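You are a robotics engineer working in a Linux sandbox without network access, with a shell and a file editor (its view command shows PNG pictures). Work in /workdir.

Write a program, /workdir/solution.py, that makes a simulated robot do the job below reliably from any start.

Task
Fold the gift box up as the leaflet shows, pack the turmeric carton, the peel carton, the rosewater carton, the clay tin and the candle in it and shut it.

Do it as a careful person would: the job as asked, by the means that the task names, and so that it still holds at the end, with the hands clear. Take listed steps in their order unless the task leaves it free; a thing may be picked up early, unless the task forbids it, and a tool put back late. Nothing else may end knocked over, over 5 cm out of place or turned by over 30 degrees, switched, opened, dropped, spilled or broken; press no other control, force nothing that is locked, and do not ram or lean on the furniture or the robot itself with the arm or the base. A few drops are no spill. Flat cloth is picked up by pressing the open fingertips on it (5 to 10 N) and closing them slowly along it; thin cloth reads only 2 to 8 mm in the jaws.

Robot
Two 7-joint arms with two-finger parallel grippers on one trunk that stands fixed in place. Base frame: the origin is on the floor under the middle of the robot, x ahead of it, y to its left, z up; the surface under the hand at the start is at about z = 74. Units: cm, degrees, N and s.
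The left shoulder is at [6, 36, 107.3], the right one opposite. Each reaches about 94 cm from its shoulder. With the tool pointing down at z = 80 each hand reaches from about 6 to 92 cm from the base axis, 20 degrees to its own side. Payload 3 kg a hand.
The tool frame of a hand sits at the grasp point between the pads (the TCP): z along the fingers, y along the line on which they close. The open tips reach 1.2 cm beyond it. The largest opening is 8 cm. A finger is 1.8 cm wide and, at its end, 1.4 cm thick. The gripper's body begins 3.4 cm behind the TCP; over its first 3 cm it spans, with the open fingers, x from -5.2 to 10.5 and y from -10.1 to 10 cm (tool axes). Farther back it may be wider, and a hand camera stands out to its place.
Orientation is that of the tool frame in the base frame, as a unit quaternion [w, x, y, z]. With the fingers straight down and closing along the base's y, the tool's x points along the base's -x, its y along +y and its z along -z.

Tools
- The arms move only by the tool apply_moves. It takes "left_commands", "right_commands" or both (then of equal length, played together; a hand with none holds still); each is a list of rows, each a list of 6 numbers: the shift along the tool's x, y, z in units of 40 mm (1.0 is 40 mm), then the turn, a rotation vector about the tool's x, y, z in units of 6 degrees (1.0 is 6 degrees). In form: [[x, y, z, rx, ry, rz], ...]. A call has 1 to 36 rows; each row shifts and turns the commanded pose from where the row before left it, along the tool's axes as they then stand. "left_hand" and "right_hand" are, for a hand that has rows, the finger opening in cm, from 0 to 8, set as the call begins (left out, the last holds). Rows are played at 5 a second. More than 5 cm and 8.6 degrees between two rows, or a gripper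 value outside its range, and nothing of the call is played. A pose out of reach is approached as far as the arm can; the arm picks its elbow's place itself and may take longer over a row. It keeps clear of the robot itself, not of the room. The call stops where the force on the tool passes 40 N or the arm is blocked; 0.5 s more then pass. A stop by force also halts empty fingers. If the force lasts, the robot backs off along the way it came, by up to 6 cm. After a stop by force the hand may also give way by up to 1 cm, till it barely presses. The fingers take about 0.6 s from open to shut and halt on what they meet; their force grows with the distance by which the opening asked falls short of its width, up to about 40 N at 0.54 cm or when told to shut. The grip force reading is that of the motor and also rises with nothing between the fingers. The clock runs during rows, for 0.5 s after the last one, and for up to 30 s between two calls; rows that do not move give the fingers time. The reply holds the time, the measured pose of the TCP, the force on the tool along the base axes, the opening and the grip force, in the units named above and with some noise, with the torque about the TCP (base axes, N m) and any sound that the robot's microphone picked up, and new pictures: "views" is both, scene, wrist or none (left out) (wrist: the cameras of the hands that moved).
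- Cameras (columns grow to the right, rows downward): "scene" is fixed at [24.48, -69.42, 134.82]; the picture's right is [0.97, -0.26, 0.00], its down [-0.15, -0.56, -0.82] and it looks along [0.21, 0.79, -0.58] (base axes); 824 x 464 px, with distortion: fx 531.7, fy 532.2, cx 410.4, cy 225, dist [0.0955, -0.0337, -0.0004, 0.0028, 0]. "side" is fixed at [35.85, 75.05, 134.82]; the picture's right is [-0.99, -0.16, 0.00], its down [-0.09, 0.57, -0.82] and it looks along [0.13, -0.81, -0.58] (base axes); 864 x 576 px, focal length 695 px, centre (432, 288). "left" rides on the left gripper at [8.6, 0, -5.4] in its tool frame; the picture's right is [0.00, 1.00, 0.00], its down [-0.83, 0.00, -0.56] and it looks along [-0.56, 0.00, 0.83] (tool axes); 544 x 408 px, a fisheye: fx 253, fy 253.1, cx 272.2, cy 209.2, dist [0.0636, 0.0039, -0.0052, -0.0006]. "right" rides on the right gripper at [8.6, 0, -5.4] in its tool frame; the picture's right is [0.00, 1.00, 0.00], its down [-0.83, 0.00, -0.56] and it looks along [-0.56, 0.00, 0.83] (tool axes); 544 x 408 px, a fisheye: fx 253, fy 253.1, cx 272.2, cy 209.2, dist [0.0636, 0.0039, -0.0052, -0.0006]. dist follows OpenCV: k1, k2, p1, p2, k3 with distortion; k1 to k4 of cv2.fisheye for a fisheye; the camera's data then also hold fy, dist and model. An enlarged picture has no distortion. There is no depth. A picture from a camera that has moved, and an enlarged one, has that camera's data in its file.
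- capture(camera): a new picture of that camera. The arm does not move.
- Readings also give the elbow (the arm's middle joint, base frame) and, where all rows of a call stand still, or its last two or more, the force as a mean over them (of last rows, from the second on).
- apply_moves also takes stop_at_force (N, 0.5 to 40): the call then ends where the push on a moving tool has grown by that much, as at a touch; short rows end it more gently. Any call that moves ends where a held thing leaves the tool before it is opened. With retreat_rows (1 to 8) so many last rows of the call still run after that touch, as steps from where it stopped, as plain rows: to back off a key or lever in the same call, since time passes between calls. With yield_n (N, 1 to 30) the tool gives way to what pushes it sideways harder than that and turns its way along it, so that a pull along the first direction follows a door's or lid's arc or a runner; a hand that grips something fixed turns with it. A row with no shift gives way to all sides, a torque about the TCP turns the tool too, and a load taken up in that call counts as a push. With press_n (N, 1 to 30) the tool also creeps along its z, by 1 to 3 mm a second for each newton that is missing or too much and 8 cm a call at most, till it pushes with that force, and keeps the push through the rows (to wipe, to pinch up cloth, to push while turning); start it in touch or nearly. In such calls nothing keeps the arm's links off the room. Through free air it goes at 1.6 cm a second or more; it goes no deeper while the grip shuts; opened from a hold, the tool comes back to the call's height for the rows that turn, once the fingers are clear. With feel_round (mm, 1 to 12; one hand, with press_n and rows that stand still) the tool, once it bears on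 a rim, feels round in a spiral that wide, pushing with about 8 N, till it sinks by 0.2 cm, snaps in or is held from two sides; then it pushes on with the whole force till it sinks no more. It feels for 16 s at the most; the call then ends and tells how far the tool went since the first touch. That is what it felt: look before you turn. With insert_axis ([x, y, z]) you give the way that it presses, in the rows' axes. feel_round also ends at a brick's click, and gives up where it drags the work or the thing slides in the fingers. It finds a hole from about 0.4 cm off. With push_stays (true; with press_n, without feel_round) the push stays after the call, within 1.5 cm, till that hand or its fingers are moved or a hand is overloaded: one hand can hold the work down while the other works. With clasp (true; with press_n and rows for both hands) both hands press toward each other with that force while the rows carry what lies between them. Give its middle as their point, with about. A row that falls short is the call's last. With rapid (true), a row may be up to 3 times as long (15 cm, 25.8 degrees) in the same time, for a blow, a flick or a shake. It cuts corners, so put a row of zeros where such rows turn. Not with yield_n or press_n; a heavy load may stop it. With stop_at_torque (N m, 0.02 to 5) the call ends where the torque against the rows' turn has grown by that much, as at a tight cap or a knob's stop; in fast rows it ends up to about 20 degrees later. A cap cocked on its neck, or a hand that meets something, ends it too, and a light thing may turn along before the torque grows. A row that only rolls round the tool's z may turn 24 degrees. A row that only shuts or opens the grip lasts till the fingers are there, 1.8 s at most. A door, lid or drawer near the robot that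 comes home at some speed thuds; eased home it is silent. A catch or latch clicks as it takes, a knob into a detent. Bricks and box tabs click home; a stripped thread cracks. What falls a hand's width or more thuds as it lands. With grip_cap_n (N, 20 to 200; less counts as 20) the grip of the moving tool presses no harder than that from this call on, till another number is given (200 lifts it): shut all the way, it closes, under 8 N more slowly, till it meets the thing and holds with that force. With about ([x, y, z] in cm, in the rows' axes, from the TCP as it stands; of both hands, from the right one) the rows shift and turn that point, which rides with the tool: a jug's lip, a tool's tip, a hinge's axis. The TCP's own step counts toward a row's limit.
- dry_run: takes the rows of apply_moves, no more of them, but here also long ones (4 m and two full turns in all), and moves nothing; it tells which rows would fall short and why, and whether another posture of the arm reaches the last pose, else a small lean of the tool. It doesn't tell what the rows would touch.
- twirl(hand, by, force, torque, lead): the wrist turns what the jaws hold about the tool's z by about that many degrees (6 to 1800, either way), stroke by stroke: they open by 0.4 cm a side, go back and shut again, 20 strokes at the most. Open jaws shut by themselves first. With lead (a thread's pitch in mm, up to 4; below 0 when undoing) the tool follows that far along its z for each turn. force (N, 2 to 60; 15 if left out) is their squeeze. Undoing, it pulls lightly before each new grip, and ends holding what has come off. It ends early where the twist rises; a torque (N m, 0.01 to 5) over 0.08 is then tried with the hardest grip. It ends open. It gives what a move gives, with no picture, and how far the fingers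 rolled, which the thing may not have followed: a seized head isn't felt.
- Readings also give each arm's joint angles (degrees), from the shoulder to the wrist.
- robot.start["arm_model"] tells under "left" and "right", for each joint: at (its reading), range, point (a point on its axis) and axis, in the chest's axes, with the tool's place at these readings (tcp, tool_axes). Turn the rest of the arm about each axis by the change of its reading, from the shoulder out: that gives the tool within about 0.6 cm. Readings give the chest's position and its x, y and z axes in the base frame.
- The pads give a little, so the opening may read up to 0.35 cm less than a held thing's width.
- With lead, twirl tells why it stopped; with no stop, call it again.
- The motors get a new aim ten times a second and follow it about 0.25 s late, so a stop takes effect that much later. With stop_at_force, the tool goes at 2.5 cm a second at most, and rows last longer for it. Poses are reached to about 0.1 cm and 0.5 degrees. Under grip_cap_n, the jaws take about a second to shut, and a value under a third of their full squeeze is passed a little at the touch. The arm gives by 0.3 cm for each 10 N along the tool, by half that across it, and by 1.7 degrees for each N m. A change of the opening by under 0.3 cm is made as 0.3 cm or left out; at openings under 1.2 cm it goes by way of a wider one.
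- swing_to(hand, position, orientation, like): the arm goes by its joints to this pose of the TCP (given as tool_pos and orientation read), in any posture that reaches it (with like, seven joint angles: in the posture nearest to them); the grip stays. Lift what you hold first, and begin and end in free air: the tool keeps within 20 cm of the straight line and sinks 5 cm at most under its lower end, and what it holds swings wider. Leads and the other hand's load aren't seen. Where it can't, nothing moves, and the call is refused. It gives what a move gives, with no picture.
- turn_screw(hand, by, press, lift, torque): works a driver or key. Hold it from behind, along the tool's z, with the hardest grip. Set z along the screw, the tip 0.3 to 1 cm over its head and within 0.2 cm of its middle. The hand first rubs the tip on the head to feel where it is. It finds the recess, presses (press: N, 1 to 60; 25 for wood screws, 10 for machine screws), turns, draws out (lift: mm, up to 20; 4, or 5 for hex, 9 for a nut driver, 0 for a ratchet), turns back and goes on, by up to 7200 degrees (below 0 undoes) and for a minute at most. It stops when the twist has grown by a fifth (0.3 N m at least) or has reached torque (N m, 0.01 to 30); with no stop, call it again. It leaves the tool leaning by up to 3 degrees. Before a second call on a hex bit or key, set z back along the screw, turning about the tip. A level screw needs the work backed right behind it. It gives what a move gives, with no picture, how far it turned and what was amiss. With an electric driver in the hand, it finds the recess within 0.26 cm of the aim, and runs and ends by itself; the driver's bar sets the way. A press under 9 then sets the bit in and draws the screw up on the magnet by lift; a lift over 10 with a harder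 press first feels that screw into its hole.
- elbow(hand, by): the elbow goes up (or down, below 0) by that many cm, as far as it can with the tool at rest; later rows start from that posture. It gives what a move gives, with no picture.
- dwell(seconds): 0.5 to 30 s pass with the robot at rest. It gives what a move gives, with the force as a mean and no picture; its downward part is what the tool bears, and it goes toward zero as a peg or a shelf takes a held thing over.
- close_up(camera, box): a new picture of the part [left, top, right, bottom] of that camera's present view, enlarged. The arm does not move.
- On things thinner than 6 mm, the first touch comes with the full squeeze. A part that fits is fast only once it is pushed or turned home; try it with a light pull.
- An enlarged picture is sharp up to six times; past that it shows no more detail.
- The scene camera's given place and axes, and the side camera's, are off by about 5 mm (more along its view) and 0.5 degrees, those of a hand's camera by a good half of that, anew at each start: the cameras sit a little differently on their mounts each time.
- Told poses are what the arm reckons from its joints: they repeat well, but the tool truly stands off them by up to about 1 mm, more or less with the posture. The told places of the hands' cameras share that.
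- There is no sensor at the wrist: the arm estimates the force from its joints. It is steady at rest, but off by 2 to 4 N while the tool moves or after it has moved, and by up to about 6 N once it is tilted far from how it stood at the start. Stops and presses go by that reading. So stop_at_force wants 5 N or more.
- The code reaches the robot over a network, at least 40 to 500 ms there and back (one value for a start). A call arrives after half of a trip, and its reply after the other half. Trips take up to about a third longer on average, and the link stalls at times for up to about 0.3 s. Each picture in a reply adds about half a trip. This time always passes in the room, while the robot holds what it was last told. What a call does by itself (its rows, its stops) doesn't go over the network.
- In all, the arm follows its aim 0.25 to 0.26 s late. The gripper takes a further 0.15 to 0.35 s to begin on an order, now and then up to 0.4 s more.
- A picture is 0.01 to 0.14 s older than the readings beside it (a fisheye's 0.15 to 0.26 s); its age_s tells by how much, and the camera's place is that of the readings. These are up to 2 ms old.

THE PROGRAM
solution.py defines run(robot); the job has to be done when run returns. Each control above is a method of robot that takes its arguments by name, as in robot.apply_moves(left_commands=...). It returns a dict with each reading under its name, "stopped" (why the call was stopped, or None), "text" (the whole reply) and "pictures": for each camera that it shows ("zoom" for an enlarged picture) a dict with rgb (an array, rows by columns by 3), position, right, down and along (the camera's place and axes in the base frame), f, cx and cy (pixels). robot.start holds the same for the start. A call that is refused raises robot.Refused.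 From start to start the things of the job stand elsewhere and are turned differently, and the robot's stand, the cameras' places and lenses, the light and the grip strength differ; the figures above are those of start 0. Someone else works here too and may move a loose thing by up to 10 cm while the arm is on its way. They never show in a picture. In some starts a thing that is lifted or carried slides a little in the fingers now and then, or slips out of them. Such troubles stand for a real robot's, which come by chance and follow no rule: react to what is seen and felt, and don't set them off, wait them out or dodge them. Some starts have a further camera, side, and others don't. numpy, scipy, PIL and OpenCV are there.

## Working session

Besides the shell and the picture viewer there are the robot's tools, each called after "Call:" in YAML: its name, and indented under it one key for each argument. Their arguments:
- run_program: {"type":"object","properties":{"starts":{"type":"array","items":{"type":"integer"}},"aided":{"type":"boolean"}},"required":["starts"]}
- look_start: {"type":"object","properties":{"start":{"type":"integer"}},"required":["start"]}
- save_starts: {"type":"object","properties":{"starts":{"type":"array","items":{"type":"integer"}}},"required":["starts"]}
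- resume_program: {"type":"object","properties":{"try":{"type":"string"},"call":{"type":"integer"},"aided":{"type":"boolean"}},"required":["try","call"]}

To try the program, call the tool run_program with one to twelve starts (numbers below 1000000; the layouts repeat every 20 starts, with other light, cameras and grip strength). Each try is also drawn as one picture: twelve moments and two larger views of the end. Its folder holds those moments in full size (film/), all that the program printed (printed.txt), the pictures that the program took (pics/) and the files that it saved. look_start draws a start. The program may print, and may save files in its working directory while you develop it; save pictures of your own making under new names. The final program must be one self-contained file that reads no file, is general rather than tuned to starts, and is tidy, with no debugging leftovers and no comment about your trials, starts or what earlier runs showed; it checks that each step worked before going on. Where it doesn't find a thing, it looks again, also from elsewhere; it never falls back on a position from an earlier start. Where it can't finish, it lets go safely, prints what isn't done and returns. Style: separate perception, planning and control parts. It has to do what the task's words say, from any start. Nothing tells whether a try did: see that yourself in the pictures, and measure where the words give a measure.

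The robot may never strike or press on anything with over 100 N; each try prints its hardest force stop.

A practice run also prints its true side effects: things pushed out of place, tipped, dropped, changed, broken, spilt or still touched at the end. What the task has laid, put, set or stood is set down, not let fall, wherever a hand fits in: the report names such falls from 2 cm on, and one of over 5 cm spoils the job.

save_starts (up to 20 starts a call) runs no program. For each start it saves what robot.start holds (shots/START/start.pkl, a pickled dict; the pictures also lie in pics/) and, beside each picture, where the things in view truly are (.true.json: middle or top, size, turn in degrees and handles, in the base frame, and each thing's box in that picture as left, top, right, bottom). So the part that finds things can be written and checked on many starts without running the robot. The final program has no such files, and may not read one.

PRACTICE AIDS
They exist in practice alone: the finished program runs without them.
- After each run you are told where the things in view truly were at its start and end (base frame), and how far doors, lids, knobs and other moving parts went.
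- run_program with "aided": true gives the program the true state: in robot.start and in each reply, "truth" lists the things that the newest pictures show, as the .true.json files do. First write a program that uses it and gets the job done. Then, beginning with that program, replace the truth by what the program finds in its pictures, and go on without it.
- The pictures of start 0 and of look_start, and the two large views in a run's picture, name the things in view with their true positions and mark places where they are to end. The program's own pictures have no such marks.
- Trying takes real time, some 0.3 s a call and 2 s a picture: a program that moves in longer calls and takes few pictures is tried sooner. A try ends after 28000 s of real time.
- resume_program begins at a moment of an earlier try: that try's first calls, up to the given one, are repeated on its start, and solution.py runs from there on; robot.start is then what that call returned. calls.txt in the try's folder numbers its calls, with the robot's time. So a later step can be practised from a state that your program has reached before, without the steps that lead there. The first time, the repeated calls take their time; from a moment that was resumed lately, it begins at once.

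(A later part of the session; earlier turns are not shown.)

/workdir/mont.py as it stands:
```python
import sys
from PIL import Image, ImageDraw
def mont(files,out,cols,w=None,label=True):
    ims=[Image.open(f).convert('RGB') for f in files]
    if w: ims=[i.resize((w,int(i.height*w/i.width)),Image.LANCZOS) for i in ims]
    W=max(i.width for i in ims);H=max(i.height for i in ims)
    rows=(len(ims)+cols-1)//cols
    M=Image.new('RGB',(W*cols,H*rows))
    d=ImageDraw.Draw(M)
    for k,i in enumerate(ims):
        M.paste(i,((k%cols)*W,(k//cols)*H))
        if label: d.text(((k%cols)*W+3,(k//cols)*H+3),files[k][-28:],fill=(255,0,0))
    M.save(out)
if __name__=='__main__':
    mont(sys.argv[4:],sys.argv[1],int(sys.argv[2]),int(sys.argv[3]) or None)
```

View /workdir/v/m1.png

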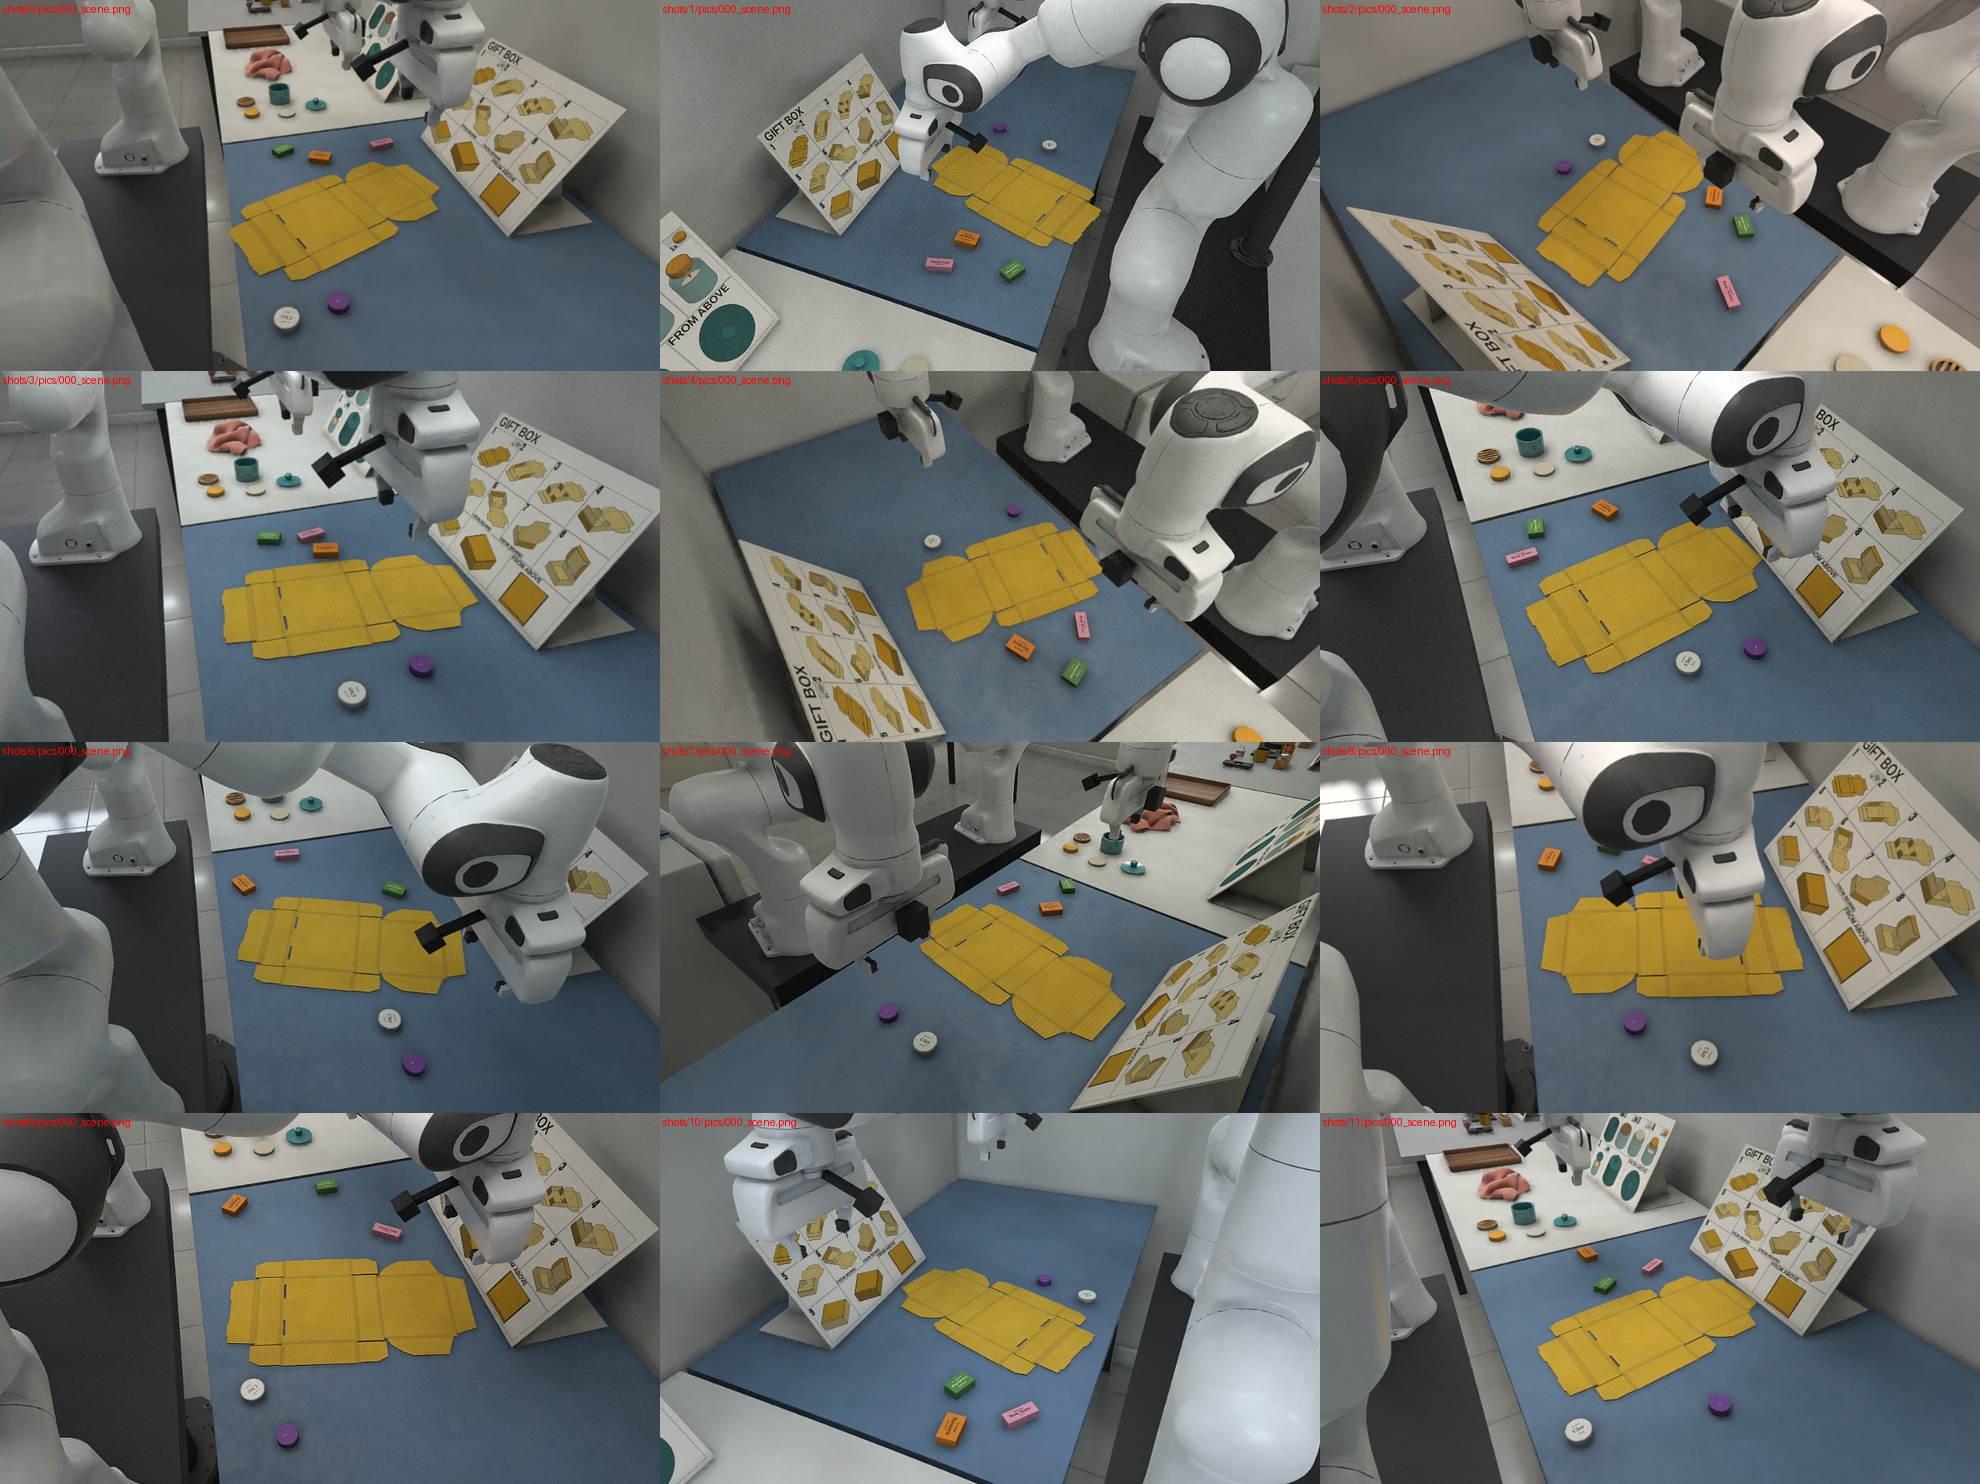

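View /workdir/v/m2.png

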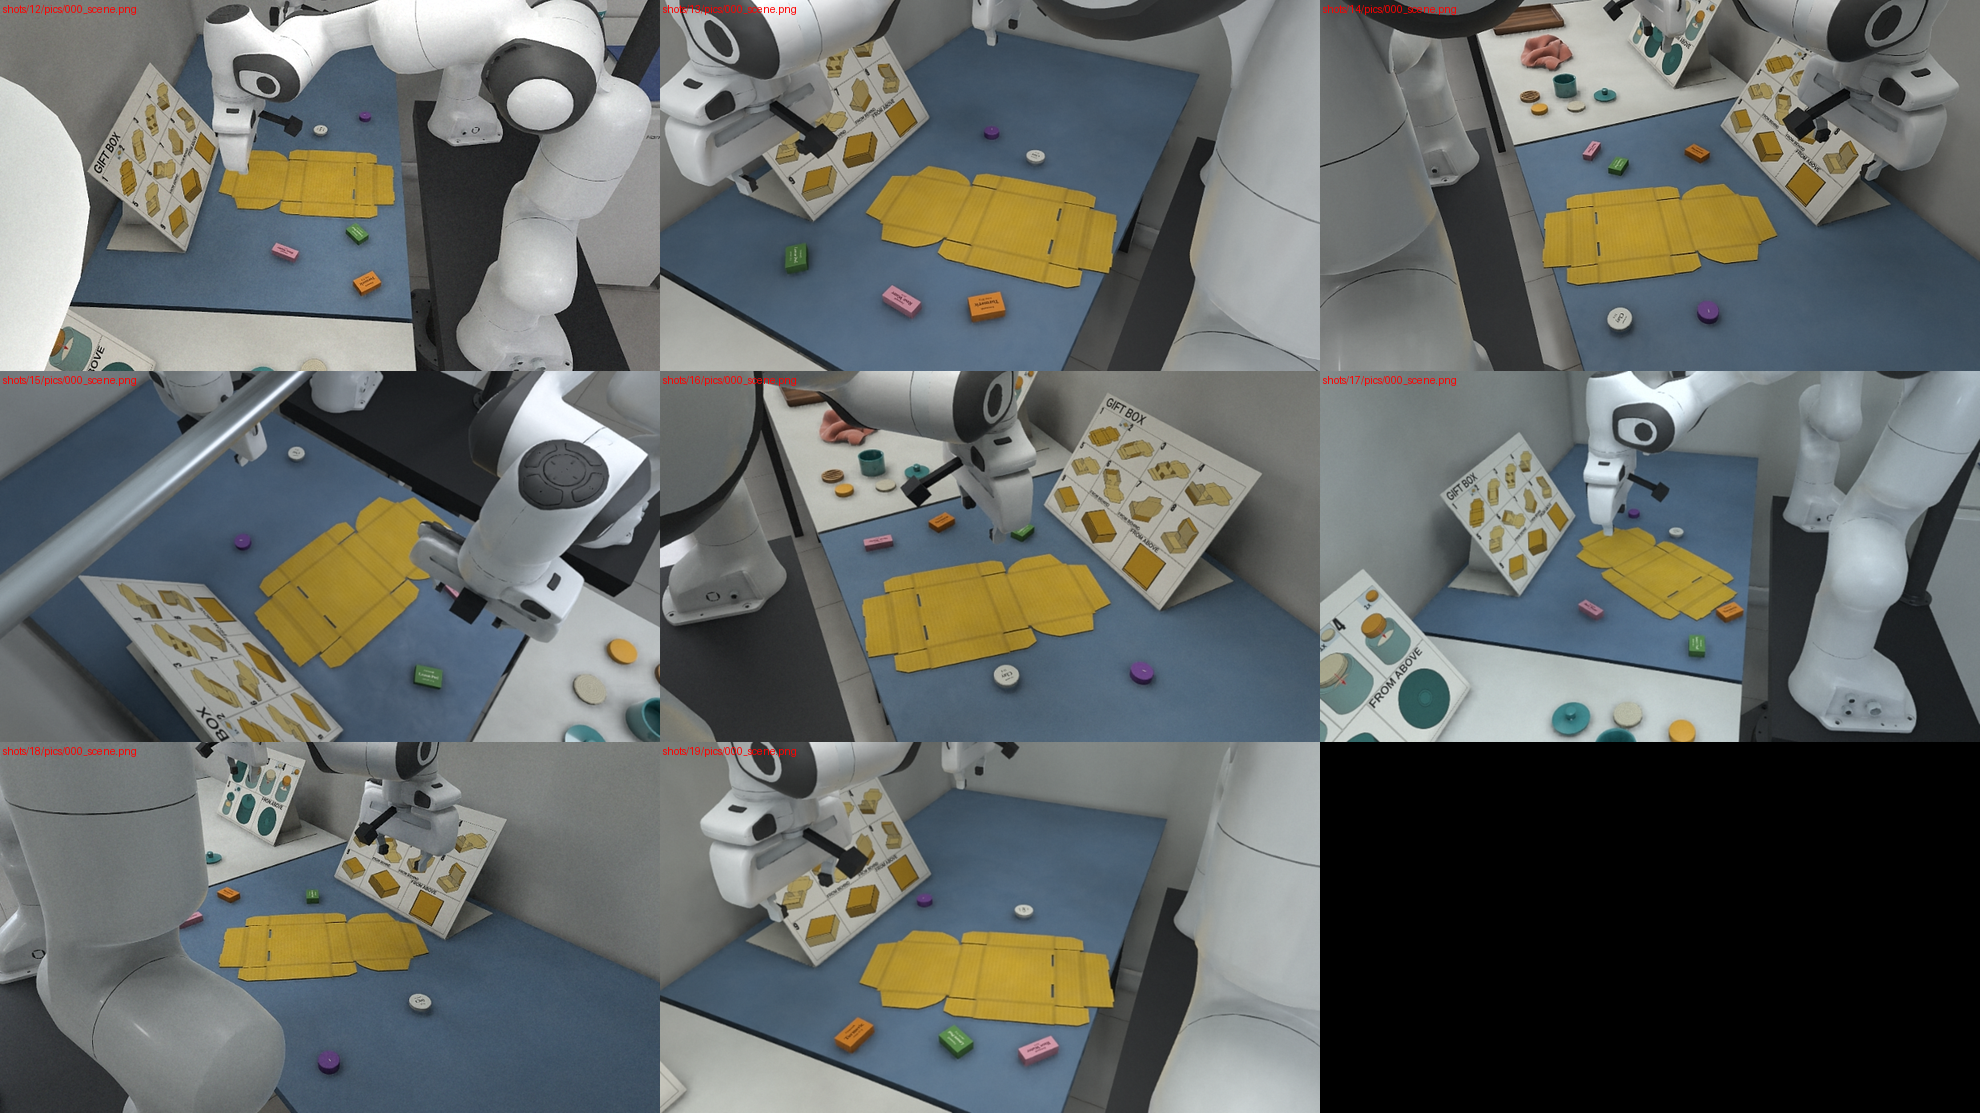

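```bash
cd /workdir; cat > solution.py <<'E'
import numpy as np, json
from PIL import Image
from scipy.spatial.transform import Rotation as Rot
def run(robot):
    s=robot.start
    for t in s.get('truth',[]): print(t)
    r=robot.close_up(camera='scene',box=[470,20,760,310])
    print(r['text'])
    print({k:v for k,v in r['pictures']['zoom'].items() if k!='rgb'}, r['pictures']['zoom']['rgb'].shape)
    r=robot.close_up(camera='scene',box=[240,220,580,390])
    # move right hand to look at the leaflet
    r=robot.swing_to(hand='right',position=[62,2,104],orientation=[0,0,1,0])
    print(r['text'])
    r=robot.capture(camera='right')
    r=robot.close_up(camera='right',box=[100,100,444,358])
    print(r['text'])
E
```

```text
(no output)
```

Call:
run_program:
  starts: [16]
  aided: true

```text
start 16: the program ran to its end; ended at 4 s after 5 calls; force stops 0; side effects: none; picture: runs/002_start16/film.png
truly, at the start (base frame, cm): gift box middle [41.1, 9.4, 74.1], turned -102.0 degrees; turmeric carton middle [49.4, 37.4, 74.9], turned 19.0 degrees; gift box inside top [41.2, 9.4, 74.3], turned -102.0 degrees; peel carton middle [65.0, 25.5, 74.9], turned 26.0 degrees; rosewater carton middle [33.4, 36.3, 74.9], turned 172.0 degrees; clay tin middle [42.1, -9.8, 74.8], turned -178.0 degrees; candle middle [63.1, -18.9, 74.8], turned -71.0 degrees; gift box right side middle [39.0, -1.0, 74.1], turned to -0.0 degrees (shut 90.0, open 0.0); gift box right back ear middle [48.5, -2.9, 74.1], turned to 0.0 degrees (shut 90.0, open 0.0); gift box right front ear middle [29.2, 1.1, 74.1], turned to -0.0 degrees (shut 90.0, open 0.0); gift box back wall middle [50.7, 7.4, 74.1], turned to -0.0 degrees (shut 90.0, open 0.0); gift box right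 lid wing middle [58.2, -3.8, 74.1], turned to 0.0 degrees (shut 90.0, open 0.0); gift box front wall middle [31.5, 11.4, 74.1], turned to -0.0 degrees (shut 90.0, open 0.0); gift box left side middle [43.2, 19.8, 74.1], turned to -0.0 degrees (shut 90.0, open 0.0); gift box wall top middle [28.8, 11.9, 74.1], turned to -0.0 degrees (shut 90.0, open 0.0); gift box left front ear middle [33.4, 21.7, 74.1], turned to -0.0 degrees (shut 90.0, open 0.0)
truly, at the end (base frame, cm): gift box middle [41.1, 9.4, 74.1], turned -102.0 degrees; turmeric carton middle [49.4, 37.4, 74.9], turned 19.0 degrees; gift box inside top [41.2, 9.4, 74.3], turned -102.0 degrees; peel carton middle [65.0, 25.5, 74.9], turned 26.0 degrees; rosewater carton middle [33.4, 36.3, 74.9], turned 172.0 degrees; clay tin middle [42.1, -9.8, 74.8], turned -178.0 degrees; candle middle [63.1, -18.9, 74.8], turned -71.0 degrees; gift box lid middle [59.8, 5.6, 74.1], turned to 0.0 degrees (shut 90.0, open 0.0); gift box lid flap middle [68.5, 3.8, 74.1], turned to 0.0 degrees (shut 90.0, open 0.0); gift box right lid wing middle [58.2, -3.8, 74.1], turned to 0.0 degrees (shut 90.0, open 0.0); gift box back wall middle [50.7, 7.4, 74.1], turned to -0.0 degrees (shut 90.0, open 0.0); gift box left lid wing middle [62.0, 14.8, 74.1], turned to 0.0 degrees (shut 90.0, open 0.0); gift box right back ear middle [48.5, -2.9, 74.1], turned to 0.0 degrees (shut 90.0, open 0.0); box leaflet middle [85.6, 12.7, 87.3], turned -89.0 degrees; gift box left back ear middle [52.8, 17.8, 74.1], turned to 0.0 degrees (shut 90.0, open 0.0); gift box left side middle [43.2, 19.8, 74.1], turned to -0.0 degrees (shut 90.0, open 0.0)
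truly, parts that move: gift box right side turns from 90 (shut) to 0 (open) degrees: -0 at the start, -0 to -0 on the way, -0 at the end; gift box right back ear turns from 90 (shut) to 0 (open) degrees: 0 at the start, 0 to 0 on the way, 0 at the end; gift box right front ear turns from 90 (shut) to 0 (open) degrees: -0 at the start, -0 to -0 on the way, -0 at the end; gift box back wall turns from 90 (shut) to 0 (open) degrees: -0 at the start, -0 to -0 on the way, -0 at the end; gift box right lid wing turns from 90 (shut) to 0 (open) degrees: 0 at the start, 0 to 0 on the way, 0 at the end; gift box front wall turns from 90 (shut) to 0 (open) degrees: -0 at the start, -0 to -0 on the way, -0 at the end; gift box left side turns from 90 (shut) to 0 (open) degrees: -0 at the start, -0 to -0 on the way, -0 at the end; gift box wall top turns from 90 (shut) to 0 (open) degrees: -0 at the start, -0 to -0 on the way, -0 at the end
 74.1]], 'moves': 'turns', 'axis': [-0.2, -0.98, 0.0], 'pivot': [45.9, -2.4, 74.1], 'now': 0.0, 'shut_open': [90.0, 0.0]}
{'name': 'gift box right front ear', 'centre': [29.2, 1.1, 74.1], 'handles': [[27.0, 1.9, 74.1]], 'moves': 'turns', 'axis': [0.2, 0.98, 0.0], 'pivot': [32.0, 0.4, 74.1], 'now': -0.0, 'shut_open': [90.0, 0.0]}
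{'name': 'gift box back wall', 'centre': [50.7, 7.4, 74.1], 'moves': 'turns', 'axis': [-0.2, -0.98, 0.0], 'pivot': [48.3, 7.9, 74.1], 'now': -0.0, 'shut_open': [90.0, 0.0]}
{'name': 'gift box right lid wing', 'centre': [58.2, -3.8, 74.1], 'handles': [[59.0, -5.4, 74.1]], 'moves': 'turns', 'axis': [-0.98, 0.2, 0.0], 'pivot': [58.3, -2.0, 74.1], 'now': 0.0, 'shut_open': [90.0, 0.0]}
{'name': 'gift box front wall', 'centre': [31.5, 11.4, 74.1], 'moves': 'turns', 'axis': [0.2, 0.98, 0.0], 'pivot': [33.8, 10.9, 74.1], 'now': -0.0, 'shut_open': [90.0, 0.0]}
{'name': 'gift box left side', 'centre': [43.2, 19.8, 74.1], 'moves': 'turns', 'axis': [0.98, -0.2, 0.0], 'pivot': [42.7, 17.4, 74.1], 'now': -0.0, 'shut_open': [90.0, 0.0]}
{'name': 'gift box wall top', 'centre': [28.8, 11.9, 74.1], 'moves': 'turns', 'axis': [0.2, 0.98, 0.0], 'pivot': [29.1, 11.9, 74.1], 'now': -0.0, 'shut_open': [90.0, 0.0]}
{'name': 'gift box left front ear', 'centre': [33.4, 21.7, 74.1], 'handles': [[31.0, 21.3, 74.1]], 'moves': 'turns', 'axis': [0.2, 0.98, 0.0], 'pivot': [36.3, 21.2, 74.1], 'now': -0.0, 'shut_open': [90.0, 0.0]}
1.60 times; it has an f, cx and cy of its own
{'position': array([ 16.12, -56.22, 145.02]), 'right': array([ 0.9019, -0.4318,  0.    ]), 'down': array([-0.2665, -0.5567, -0.7868]), 'along': array([ 0.3398,  0.7097, -0.6172]), 'f': 1003.8, 'cx': 143.1, 'cy': 324.1, 'age_s': 0.03} (460, 824, 3)
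time_s: 2.8
left_tool_pos: [44.27, 37.28, 106.07]
left_orientation: [-0.001, -0.003, 1.0, 0.001]
left_wrist_force: [0.7, 2.1, -0.8]
left_ft_torque: [-0.24, 0.06, 0.04]
left_opening: 8.0
left_gripper_force: 0.2
left_joint angles: [-4.9, -28.5, 2.9, 148.7, 1.5, 59.9, -2.9]
left_elbow: [-1.8, 34.88, 139.01]
right_tool_pos: [62.0, 1.98, 103.97]
right_orientation: [-0.001, 0.003, 1.0, 0.002]
right_wrist_force: [-0.2, 1.3, 1.2]
right_ft_torque: [-0.31, -0.04, 0.15]
right_opening: 8.0
right_gripper_force: 0.0
right_joint angles: [36.5, 24.1, -2.9, 89.9, 1.5, 66.0, 33.5]
right_elbow: [22.7, -24.2, 132.82]
chest position: [-0.01, -0.01, 107.3]
chest axes: [[1.0, 0.0001, 0.0], [-0.0001, 1.0, 0.0], [0.0, 0.0, 1.0]]
1.23 times; it has an f, cx and cy of its own
```

```bash
cd /workdir; ls -R runs/002_start16; cat runs/002_start16/calls.txt; head -c 3000 runs/002_start16/printed.txt
```

```text
runs/002_start16:
calls.txt
film
film.png
pics
printed.txt
solution.py

runs/002_start16/film:
00_0s.png
01_0s.png
02_0s.png
03_0s.png
04_0s.png
05_0s.png
06_4s.png
07_4s.png
08_4s.png
09_4s.png
10_4s.png
11_4s.png

runs/002_start16/pics:
000_left.json
000_left.png
000_right.json
000_right.png
000_scene.json
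000_scene.png
000_side.json
000_side.png
001_zoom.json
001_zoom.png
002_zoom.json
002_zoom.png
004_right.json
004_right.png
005_zoom.json
005_zoom.png
1 0.2 s close_up
2 0.5 s close_up
3 2.8 s swing_to
4 3.1 s capture
5 3.4 s close_up
{'name': 'gift box', 'centre': [41.1, 9.4, 74.1], 'size': [16.3, 14.8, 0.3], 'yaw': -102.0, 'tilt': 0, 'foot_top_z': [74.0, 74.3]}
{'name': 'turmeric carton', 'centre': [49.4, 37.4, 74.9], 'size': [5.4, 3.6, 1.8], 'yaw': 19.0, 'tilt': 0, 'foot_top_z': [74.0, 75.8]}
{'name': 'gift box inside', 'top': [41.2, 9.4, 74.3], 'size': [13.6, 11.1], 'yaw': -102.0}
{'name': 'peel carton', 'centre': [65.0, 25.5, 74.9], 'size': [5.0, 3.4, 1.8], 'yaw': 26.0, 'tilt': 0, 'foot_top_z': [74.0, 75.8]}
{'name': 'rosewater carton', 'centre': [33.4, 36.3, 74.9], 'size': [6.2, 2.4, 1.8], 'yaw': 172.0, 'tilt': 0, 'foot_top_z': [74.0, 75.8]}
{'name': 'clay tin', 'centre': [42.1, -9.8, 74.8], 'size': [4.2, 4.2, 1.7], 'yaw': -178.0, 'tilt': 0, 'foot_top_z': [74.0, 75.7]}
{'name': 'candle', 'centre': [63.1, -18.9, 74.8], 'size': [3.7, 3.7, 1.6], 'yaw': -71.0, 'tilt': 0, 'foot_top_z': [74.0, 75.6]}
{'name': 'gift box right side', 'centre': [39.0, -1.0, 74.1], 'moves': 'turns', 'axis': [-0.98, 0.2, 0.0], 'pivot': [39.4, 1.4, 74.1], 'now': -0.0, 'shut_open': [90.0, 0.0]}
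{'name': 'gift box right back ear', 'centre': [48.5, -2.9, 74.1], 'handles': [[50.6, -2.9, 74.1]], 'moves': 'turns', 'axis': [-0.2, -0.98, 0.0], 'pivot': [45.9, -2.4, 74.1], 'now': 0.0, 'shut_open': [90.0, 0.0]}
{'name': 'gift box right front ear', 'centre': [29.2, 1.1, 74.1], 'handles': [[27.0, 1.9, 74.1]], 'moves': 'turns', 'axis': [0.2, 0.98, 0.0], 'pivot': [32.0, 0.4, 74.1], 'now': -0.0, 'shut_open': [90.0, 0.0]}
{'name': 'gift box back wall', 'centre': [50.7, 7.4, 74.1], 'moves': 'turns', 'axis': [-0.2, -0.98, 0.0], 'pivot': [48.3, 7.9, 74.1], 'now': -0.0, 'shut_open': [90.0, 0.0]}
{'name': 'gift box right lid wing', 'centre': [58.2, -3.8, 74.1], 'handles': [[59.0, -5.4, 74.1]], 'moves': 'turns', 'axis': [-0.98, 0.2, 0.0], 'pivot': [58.3, -2.0, 74.1], 'now': 0.0, 'shut_open': [90.0, 0.0]}
{'name': 'gift box front wall', 'centre': [31.5, 11.4, 74.1], 'moves': 'turns', 'axis': [0.2, 0.98, 0.0], 'pivot': [33.8, 10.9, 74.1], 'now': -0.0, 'shut_open': [90.0, 0.0]}
{'name': 'gift box left side', 'centre': [43.2, 19.8, 74.1], 'moves': 'turns', 'axis': [0.98, -0.2, 0.0], 'pivot': [42.7, 17.4, 74.1], 'now': -0.0, 'shut_open': [90.0, 0.0]}
{'name': 'gift box wall top', 'centre': [28.8, 11.9, 74.1], 'moves': 'turns', 'axis': [0.2, 0.98, 0.0], 'pivot': [29.1, 11.9, 74.1], 'now': -0.0, 'shut_open': [90.0, 0.0]}
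{'name': 'gift box left front ear', 'centre': [33.4, 21.7, 74.1], 'handles': [[31.0, 21.3, 74.1]], 'moves': 'turns', 'axis': [0.2, 0.98, 0.0], 'pivot': [36.3, 21.2, 74.1], 'now': -0.0, 'shut_open': [90.0, 0.0]}
1.60 times; it has an f, cx and cy of its own
{'position': array([ 16.12, -56.22, 145.02]), 'right': array([ 0.9019, -0.4318,  0.    ]), 'down': array([-0.2665, -0.5567, -0.7868]), 'along': array([ 0.3398,  0.7097, -0.6172]), 'f': 1003.8, 'cx': 143.1, 'cy': 324.1, 'age_s': 0.03} (460, 824, 3)
time_s: 2.8
left_tool_pos: [44.27, 37.28, 106.07]
left_orientation: [-0.001, -0.003, 1.0, 0.001]
left_wrist_force
```

View /workdir/runs/002_start16/pics/001_zoom.png

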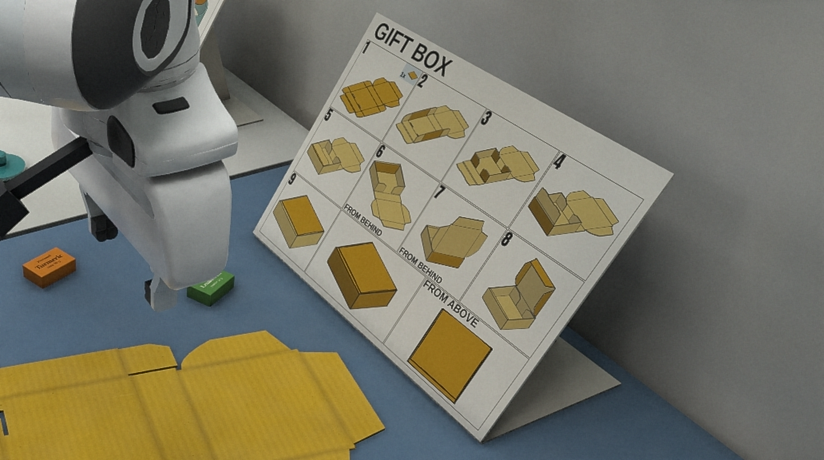

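View /workdir/runs/002_start16/pics/002_zoom.png

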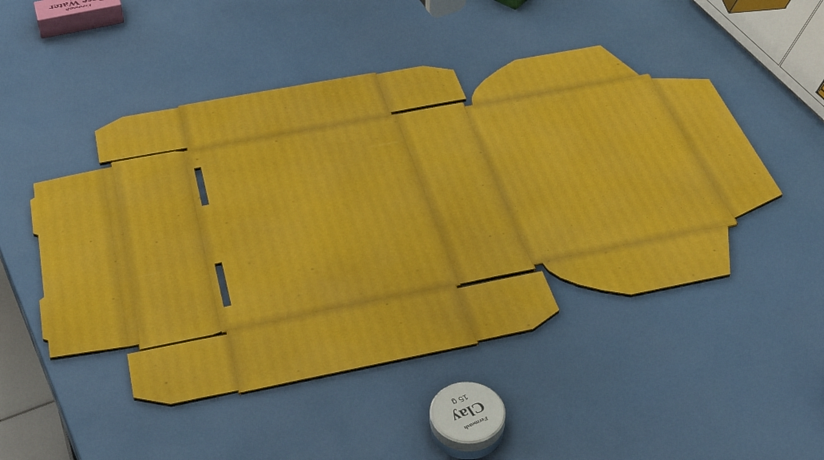

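View /workdir/runs/002_start16/pics/004_right.png

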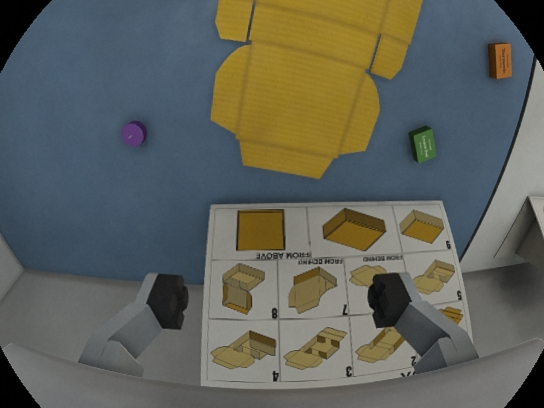

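View /workdir/runs/002_start16/film.png

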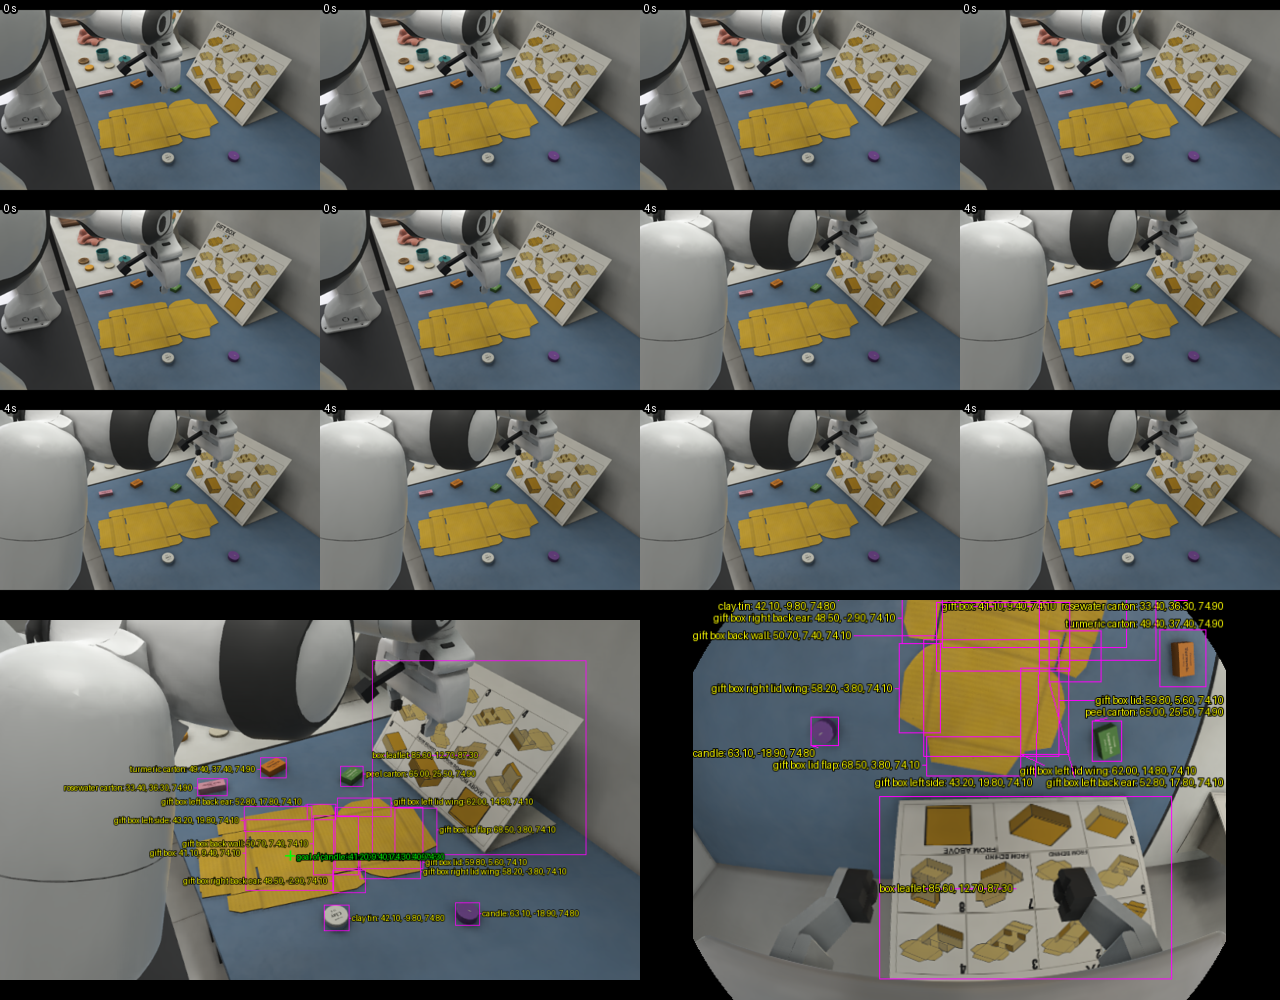

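```bash
cd /workdir; cat > solution.py <<'E'
import numpy as np, json
from PIL import Image
def run(robot):
    r=robot.swing_to(hand='right',position=[66,12,104],orientation=[0,0,1,0])
    r=robot.capture(camera='right')
    r=robot.swing_to(hand='right',position=[45,-25,104],orientation=[0,0,1,0])
    r=robot.capture(camera='scene')
    # leaflet cells
    for c in [(565,80),(610,100),(660,125),(705,150),(545,122),(585,145),(635,170),(675,200),(530,158),(570,190),(620,235)]:
        robot.close_up(camera='scene',box=[c[0]-62,c[1]-36,c[0]+62,c[1]+36])
E
```

```text
(no output)
```

Call:
run_program:
  starts: [16]

```text
start 16: the program ran to its end; ended at 12 s after 15 calls; force stops 0; side effects: none; picture: runs/003_start16/film.png
truly, at the start (base frame, cm): gift box middle [41.1, 9.4, 74.1], turned -102.0 degrees; turmeric carton middle [49.4, 37.4, 74.9], turned 19.0 degrees; gift box inside top [41.2, 9.4, 74.3], turned -102.0 degrees; peel carton middle [65.0, 25.5, 74.9], turned 26.0 degrees; rosewater carton middle [33.4, 36.3, 74.9], turned 172.0 degrees; clay tin middle [42.1, -9.8, 74.8], turned -178.0 degrees; candle middle [63.1, -18.9, 74.8], turned -71.0 degrees; gift box right side middle [39.0, -1.0, 74.1], turned to -0.0 degrees (shut 90.0, open 0.0); gift box right back ear middle [48.5, -2.9, 74.1], turned to 0.0 degrees (shut 90.0, open 0.0); gift box right front ear middle [29.2, 1.1, 74.1], turned to -0.0 degrees (shut 90.0, open 0.0); gift box back wall middle [50.7, 7.4, 74.1], turned to -0.0 degrees (shut 90.0, open 0.0); gift box right lid wing middle [58.2, -3.8, 74.1], turned to 0.0 degrees (shut 90.0, open 0.0); gift box front wall middle [31.5, 11.4, 74.1], turned to -0.0 degrees (shut 90.0, open 0.0);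 gift box left side middle [43.2, 19.8, 74.1], turned to -0.0 degrees (shut 90.0, open 0.0); gift box wall top middle [28.8, 11.9, 74.1], turned to -0.0 degrees (shut 90.0, open 0.0); gift box left front ear middle [33.4, 21.7, 74.1], turned to -0.0 degrees (shut 90.0, open 0.0)
truly, at the end (base frame, cm): gift box middle [41.1, 9.4, 74.1], turned -102.0 degrees; turmeric carton middle [49.4, 37.4, 74.9], turned 19.0 degrees; gift box inside top [41.2, 9.4, 74.3], turned -102.0 degrees; peel carton middle [65.0, 25.5, 74.9], turned 26.0 degrees; rosewater carton middle [33.4, 36.3, 74.9], turned 172.0 degrees; clay tin middle [42.1, -9.8, 74.8], turned -178.0 degrees; candle middle [63.1, -18.9, 74.8], turned -71.0 degrees; gift box left side middle [43.2, 19.8, 74.1], turned to -0.0 degrees (shut 90.0, open 0.0); gift box left front ear middle [33.4, 21.7, 74.1], turned to -0.0 degrees (shut 90.0, open 0.0); gift box right back ear middle [48.5, -2.9, 74.1], turned to 0.0 degrees (shut 90.0, open 0.0); gift box left back ear middle [52.8, 17.8, 74.1], turned to 0.0 degrees (shut 90.0, open 0.0); gift box right side middle [39.0, -1.0, 74.1], turned to -0.0 degrees (shut 90.0, open 0.0); gift box right lid wing middle [58.2, -3.8, 74.1], turned to 0.0 degrees (shut 90.0, open 0.0); loofah pad middle [42.5, 60.5, 74.5], turned -90.0 degrees; dish lid middle [52.5, 63.5, 75.4], turned -90.0 degrees; round soap middle [32.0, 62.5, 74.8], turned -90.0 degrees
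truly, parts that move: gift box right side turns from 90 (shut) to 0 (open) degrees: -0 at the start, -0 to -0 on the way, -0 at the end; gift box right back ear turns from 90 (shut) to 0 (open) degrees: 0 at the start, 0 to 0 on the way, 0 at the end; gift box right front ear turns from 90 (shut) to 0 (open) degrees: -0 at the start, -0 to -0 on the way, -0 at the end; gift box back wall turns from 90 (shut) to 0 (open) degrees: -0 at the start, -0 to -0 on the way, -0 at the end; gift box right lid wing turns from 90 (shut) to 0 (open) degrees: 0 at the start, 0 to 0 on the way, 0 at the end; gift box front wall turns from 90 (shut) to 0 (open) degrees: -0 at the start, -0 to -0 on the way, -0 at the end; gift box left side turns from 90 (shut) to 0 (open) degrees: -0 at the start, -0 to -0 on the way, -0 at the end; gift box wall top turns from 90 (shut) to 0 (open) degrees: -0 at the start, -0 to -0 on the way, -0 at the end
```

```bash
cd /workdir; ls runs/003_start16/pics | grep png; python3 mont.py v/m1.png 3 660 runs/003_start16/pics/*zoom.png
```

```text
000_left.png
000_right.png
000_scene.png
000_side.png
002_right.png
005_scene.png
006_zoom.png
007_zoom.png
008_zoom.png
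009_zoom.png
010_zoom.png
011_zoom.png
012_zoom.png
013_zoom.png
014_zoom.png
015_zoom.png
016_zoom.png
```

View /workdir/v/m1.png

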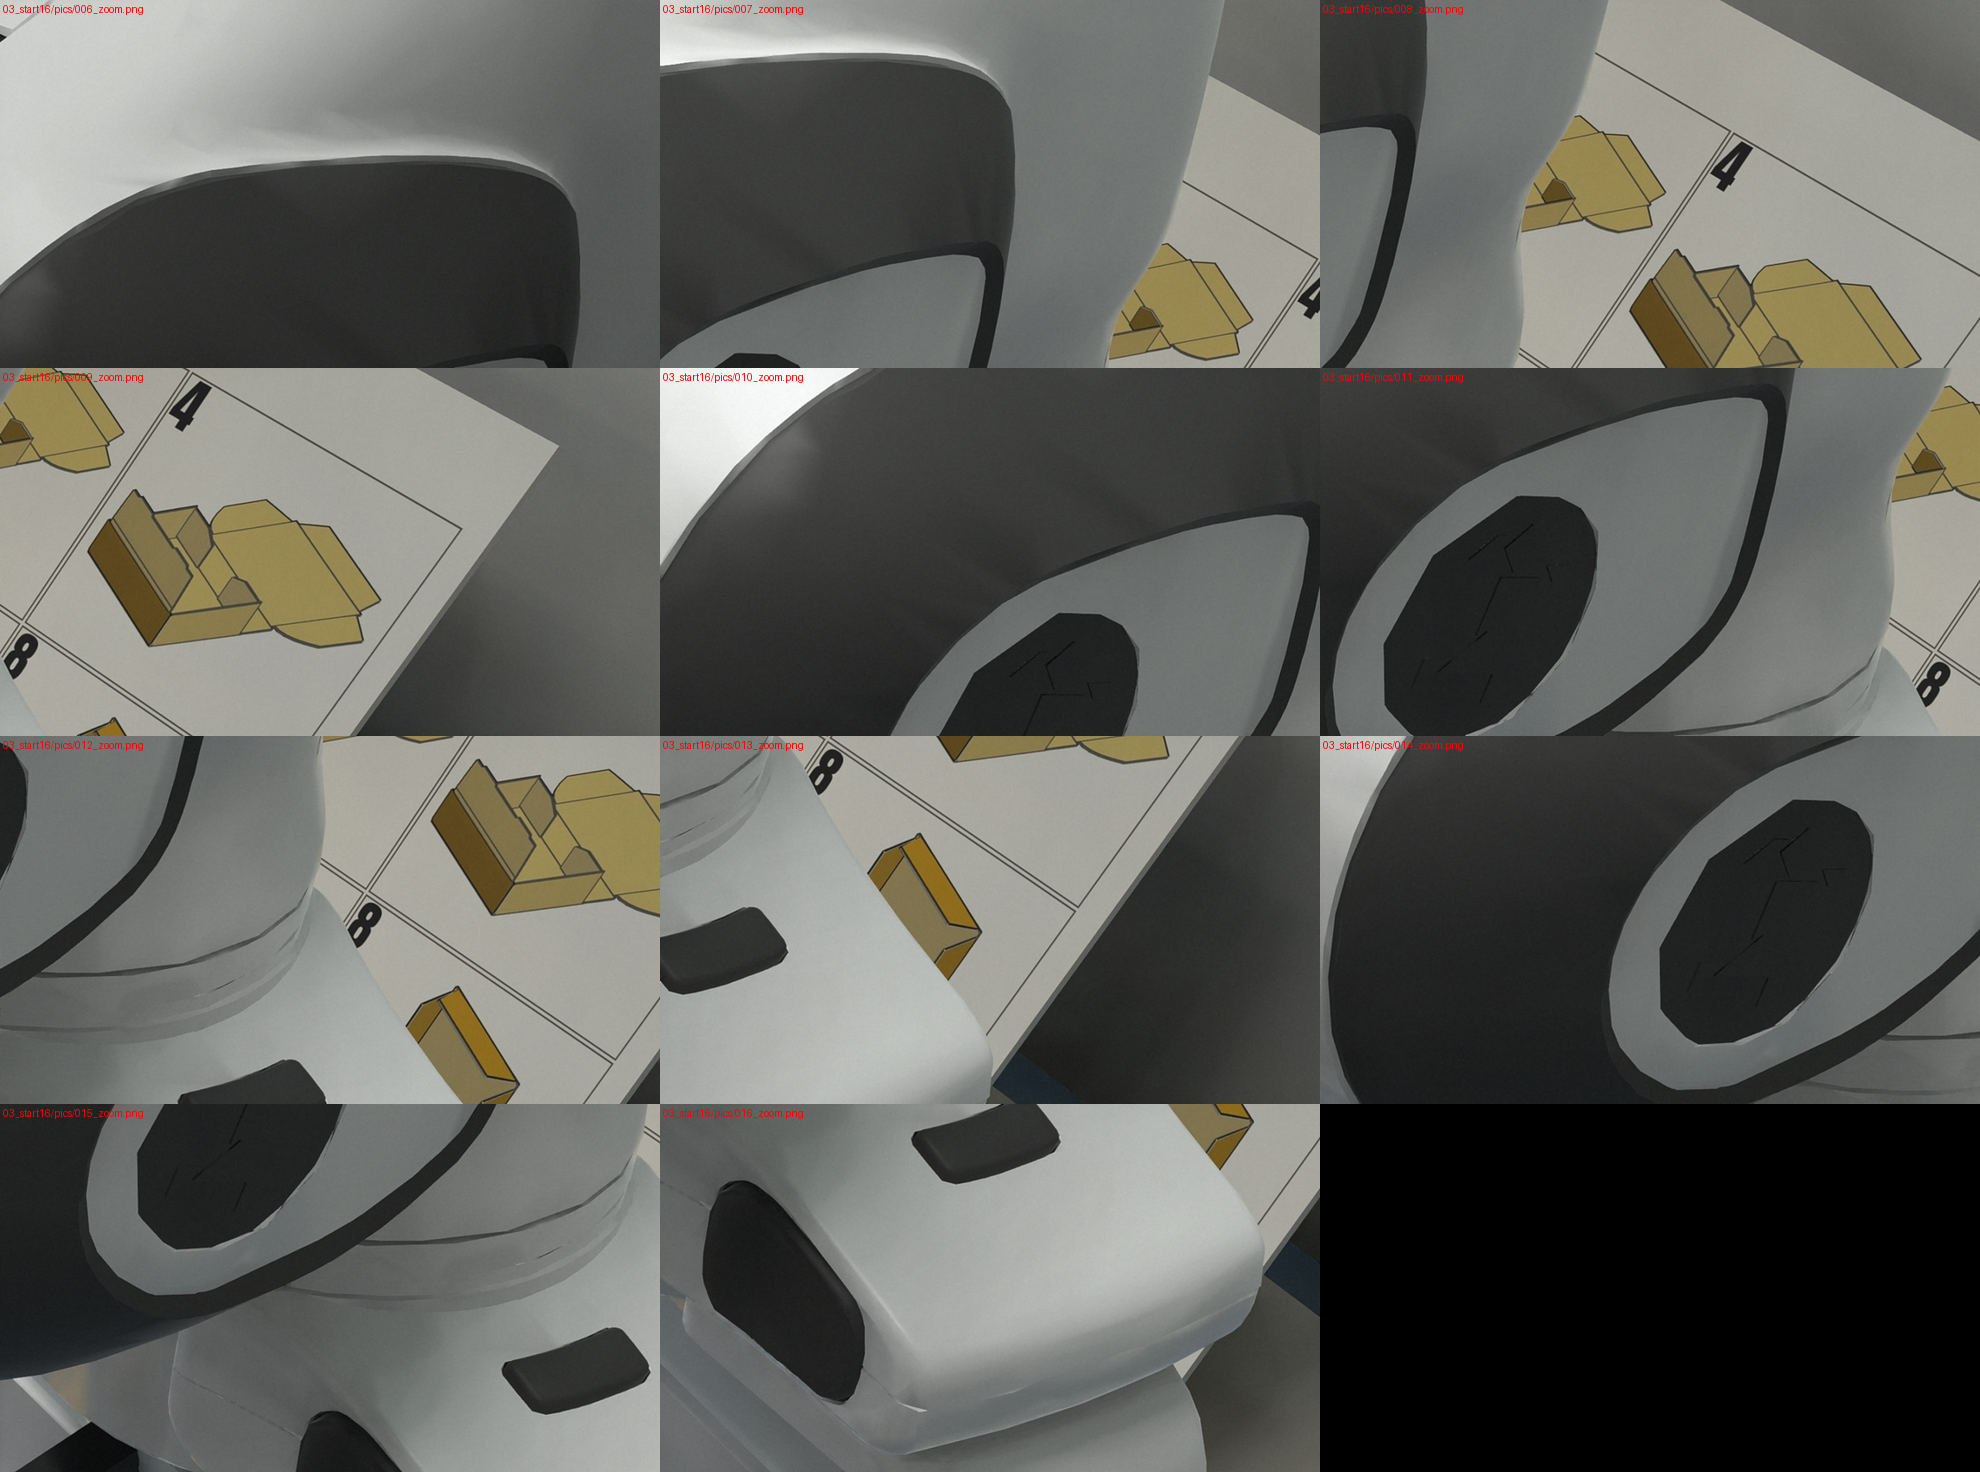

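```bash
cd /workdir; cat > solution.py <<'E'
import numpy as np, json
from PIL import Image
def run(robot):
    for c in [(560,78),(600,98),(642,122),(692,150),(540,122),(572,140),(622,168),(665,200),(512,158),(552,190),(605,240)]:
        robot.close_up(camera='scene',box=[c[0]-54,c[1]-31,c[0]+54,c[1]+31])
E
```

```text
(no output)
```

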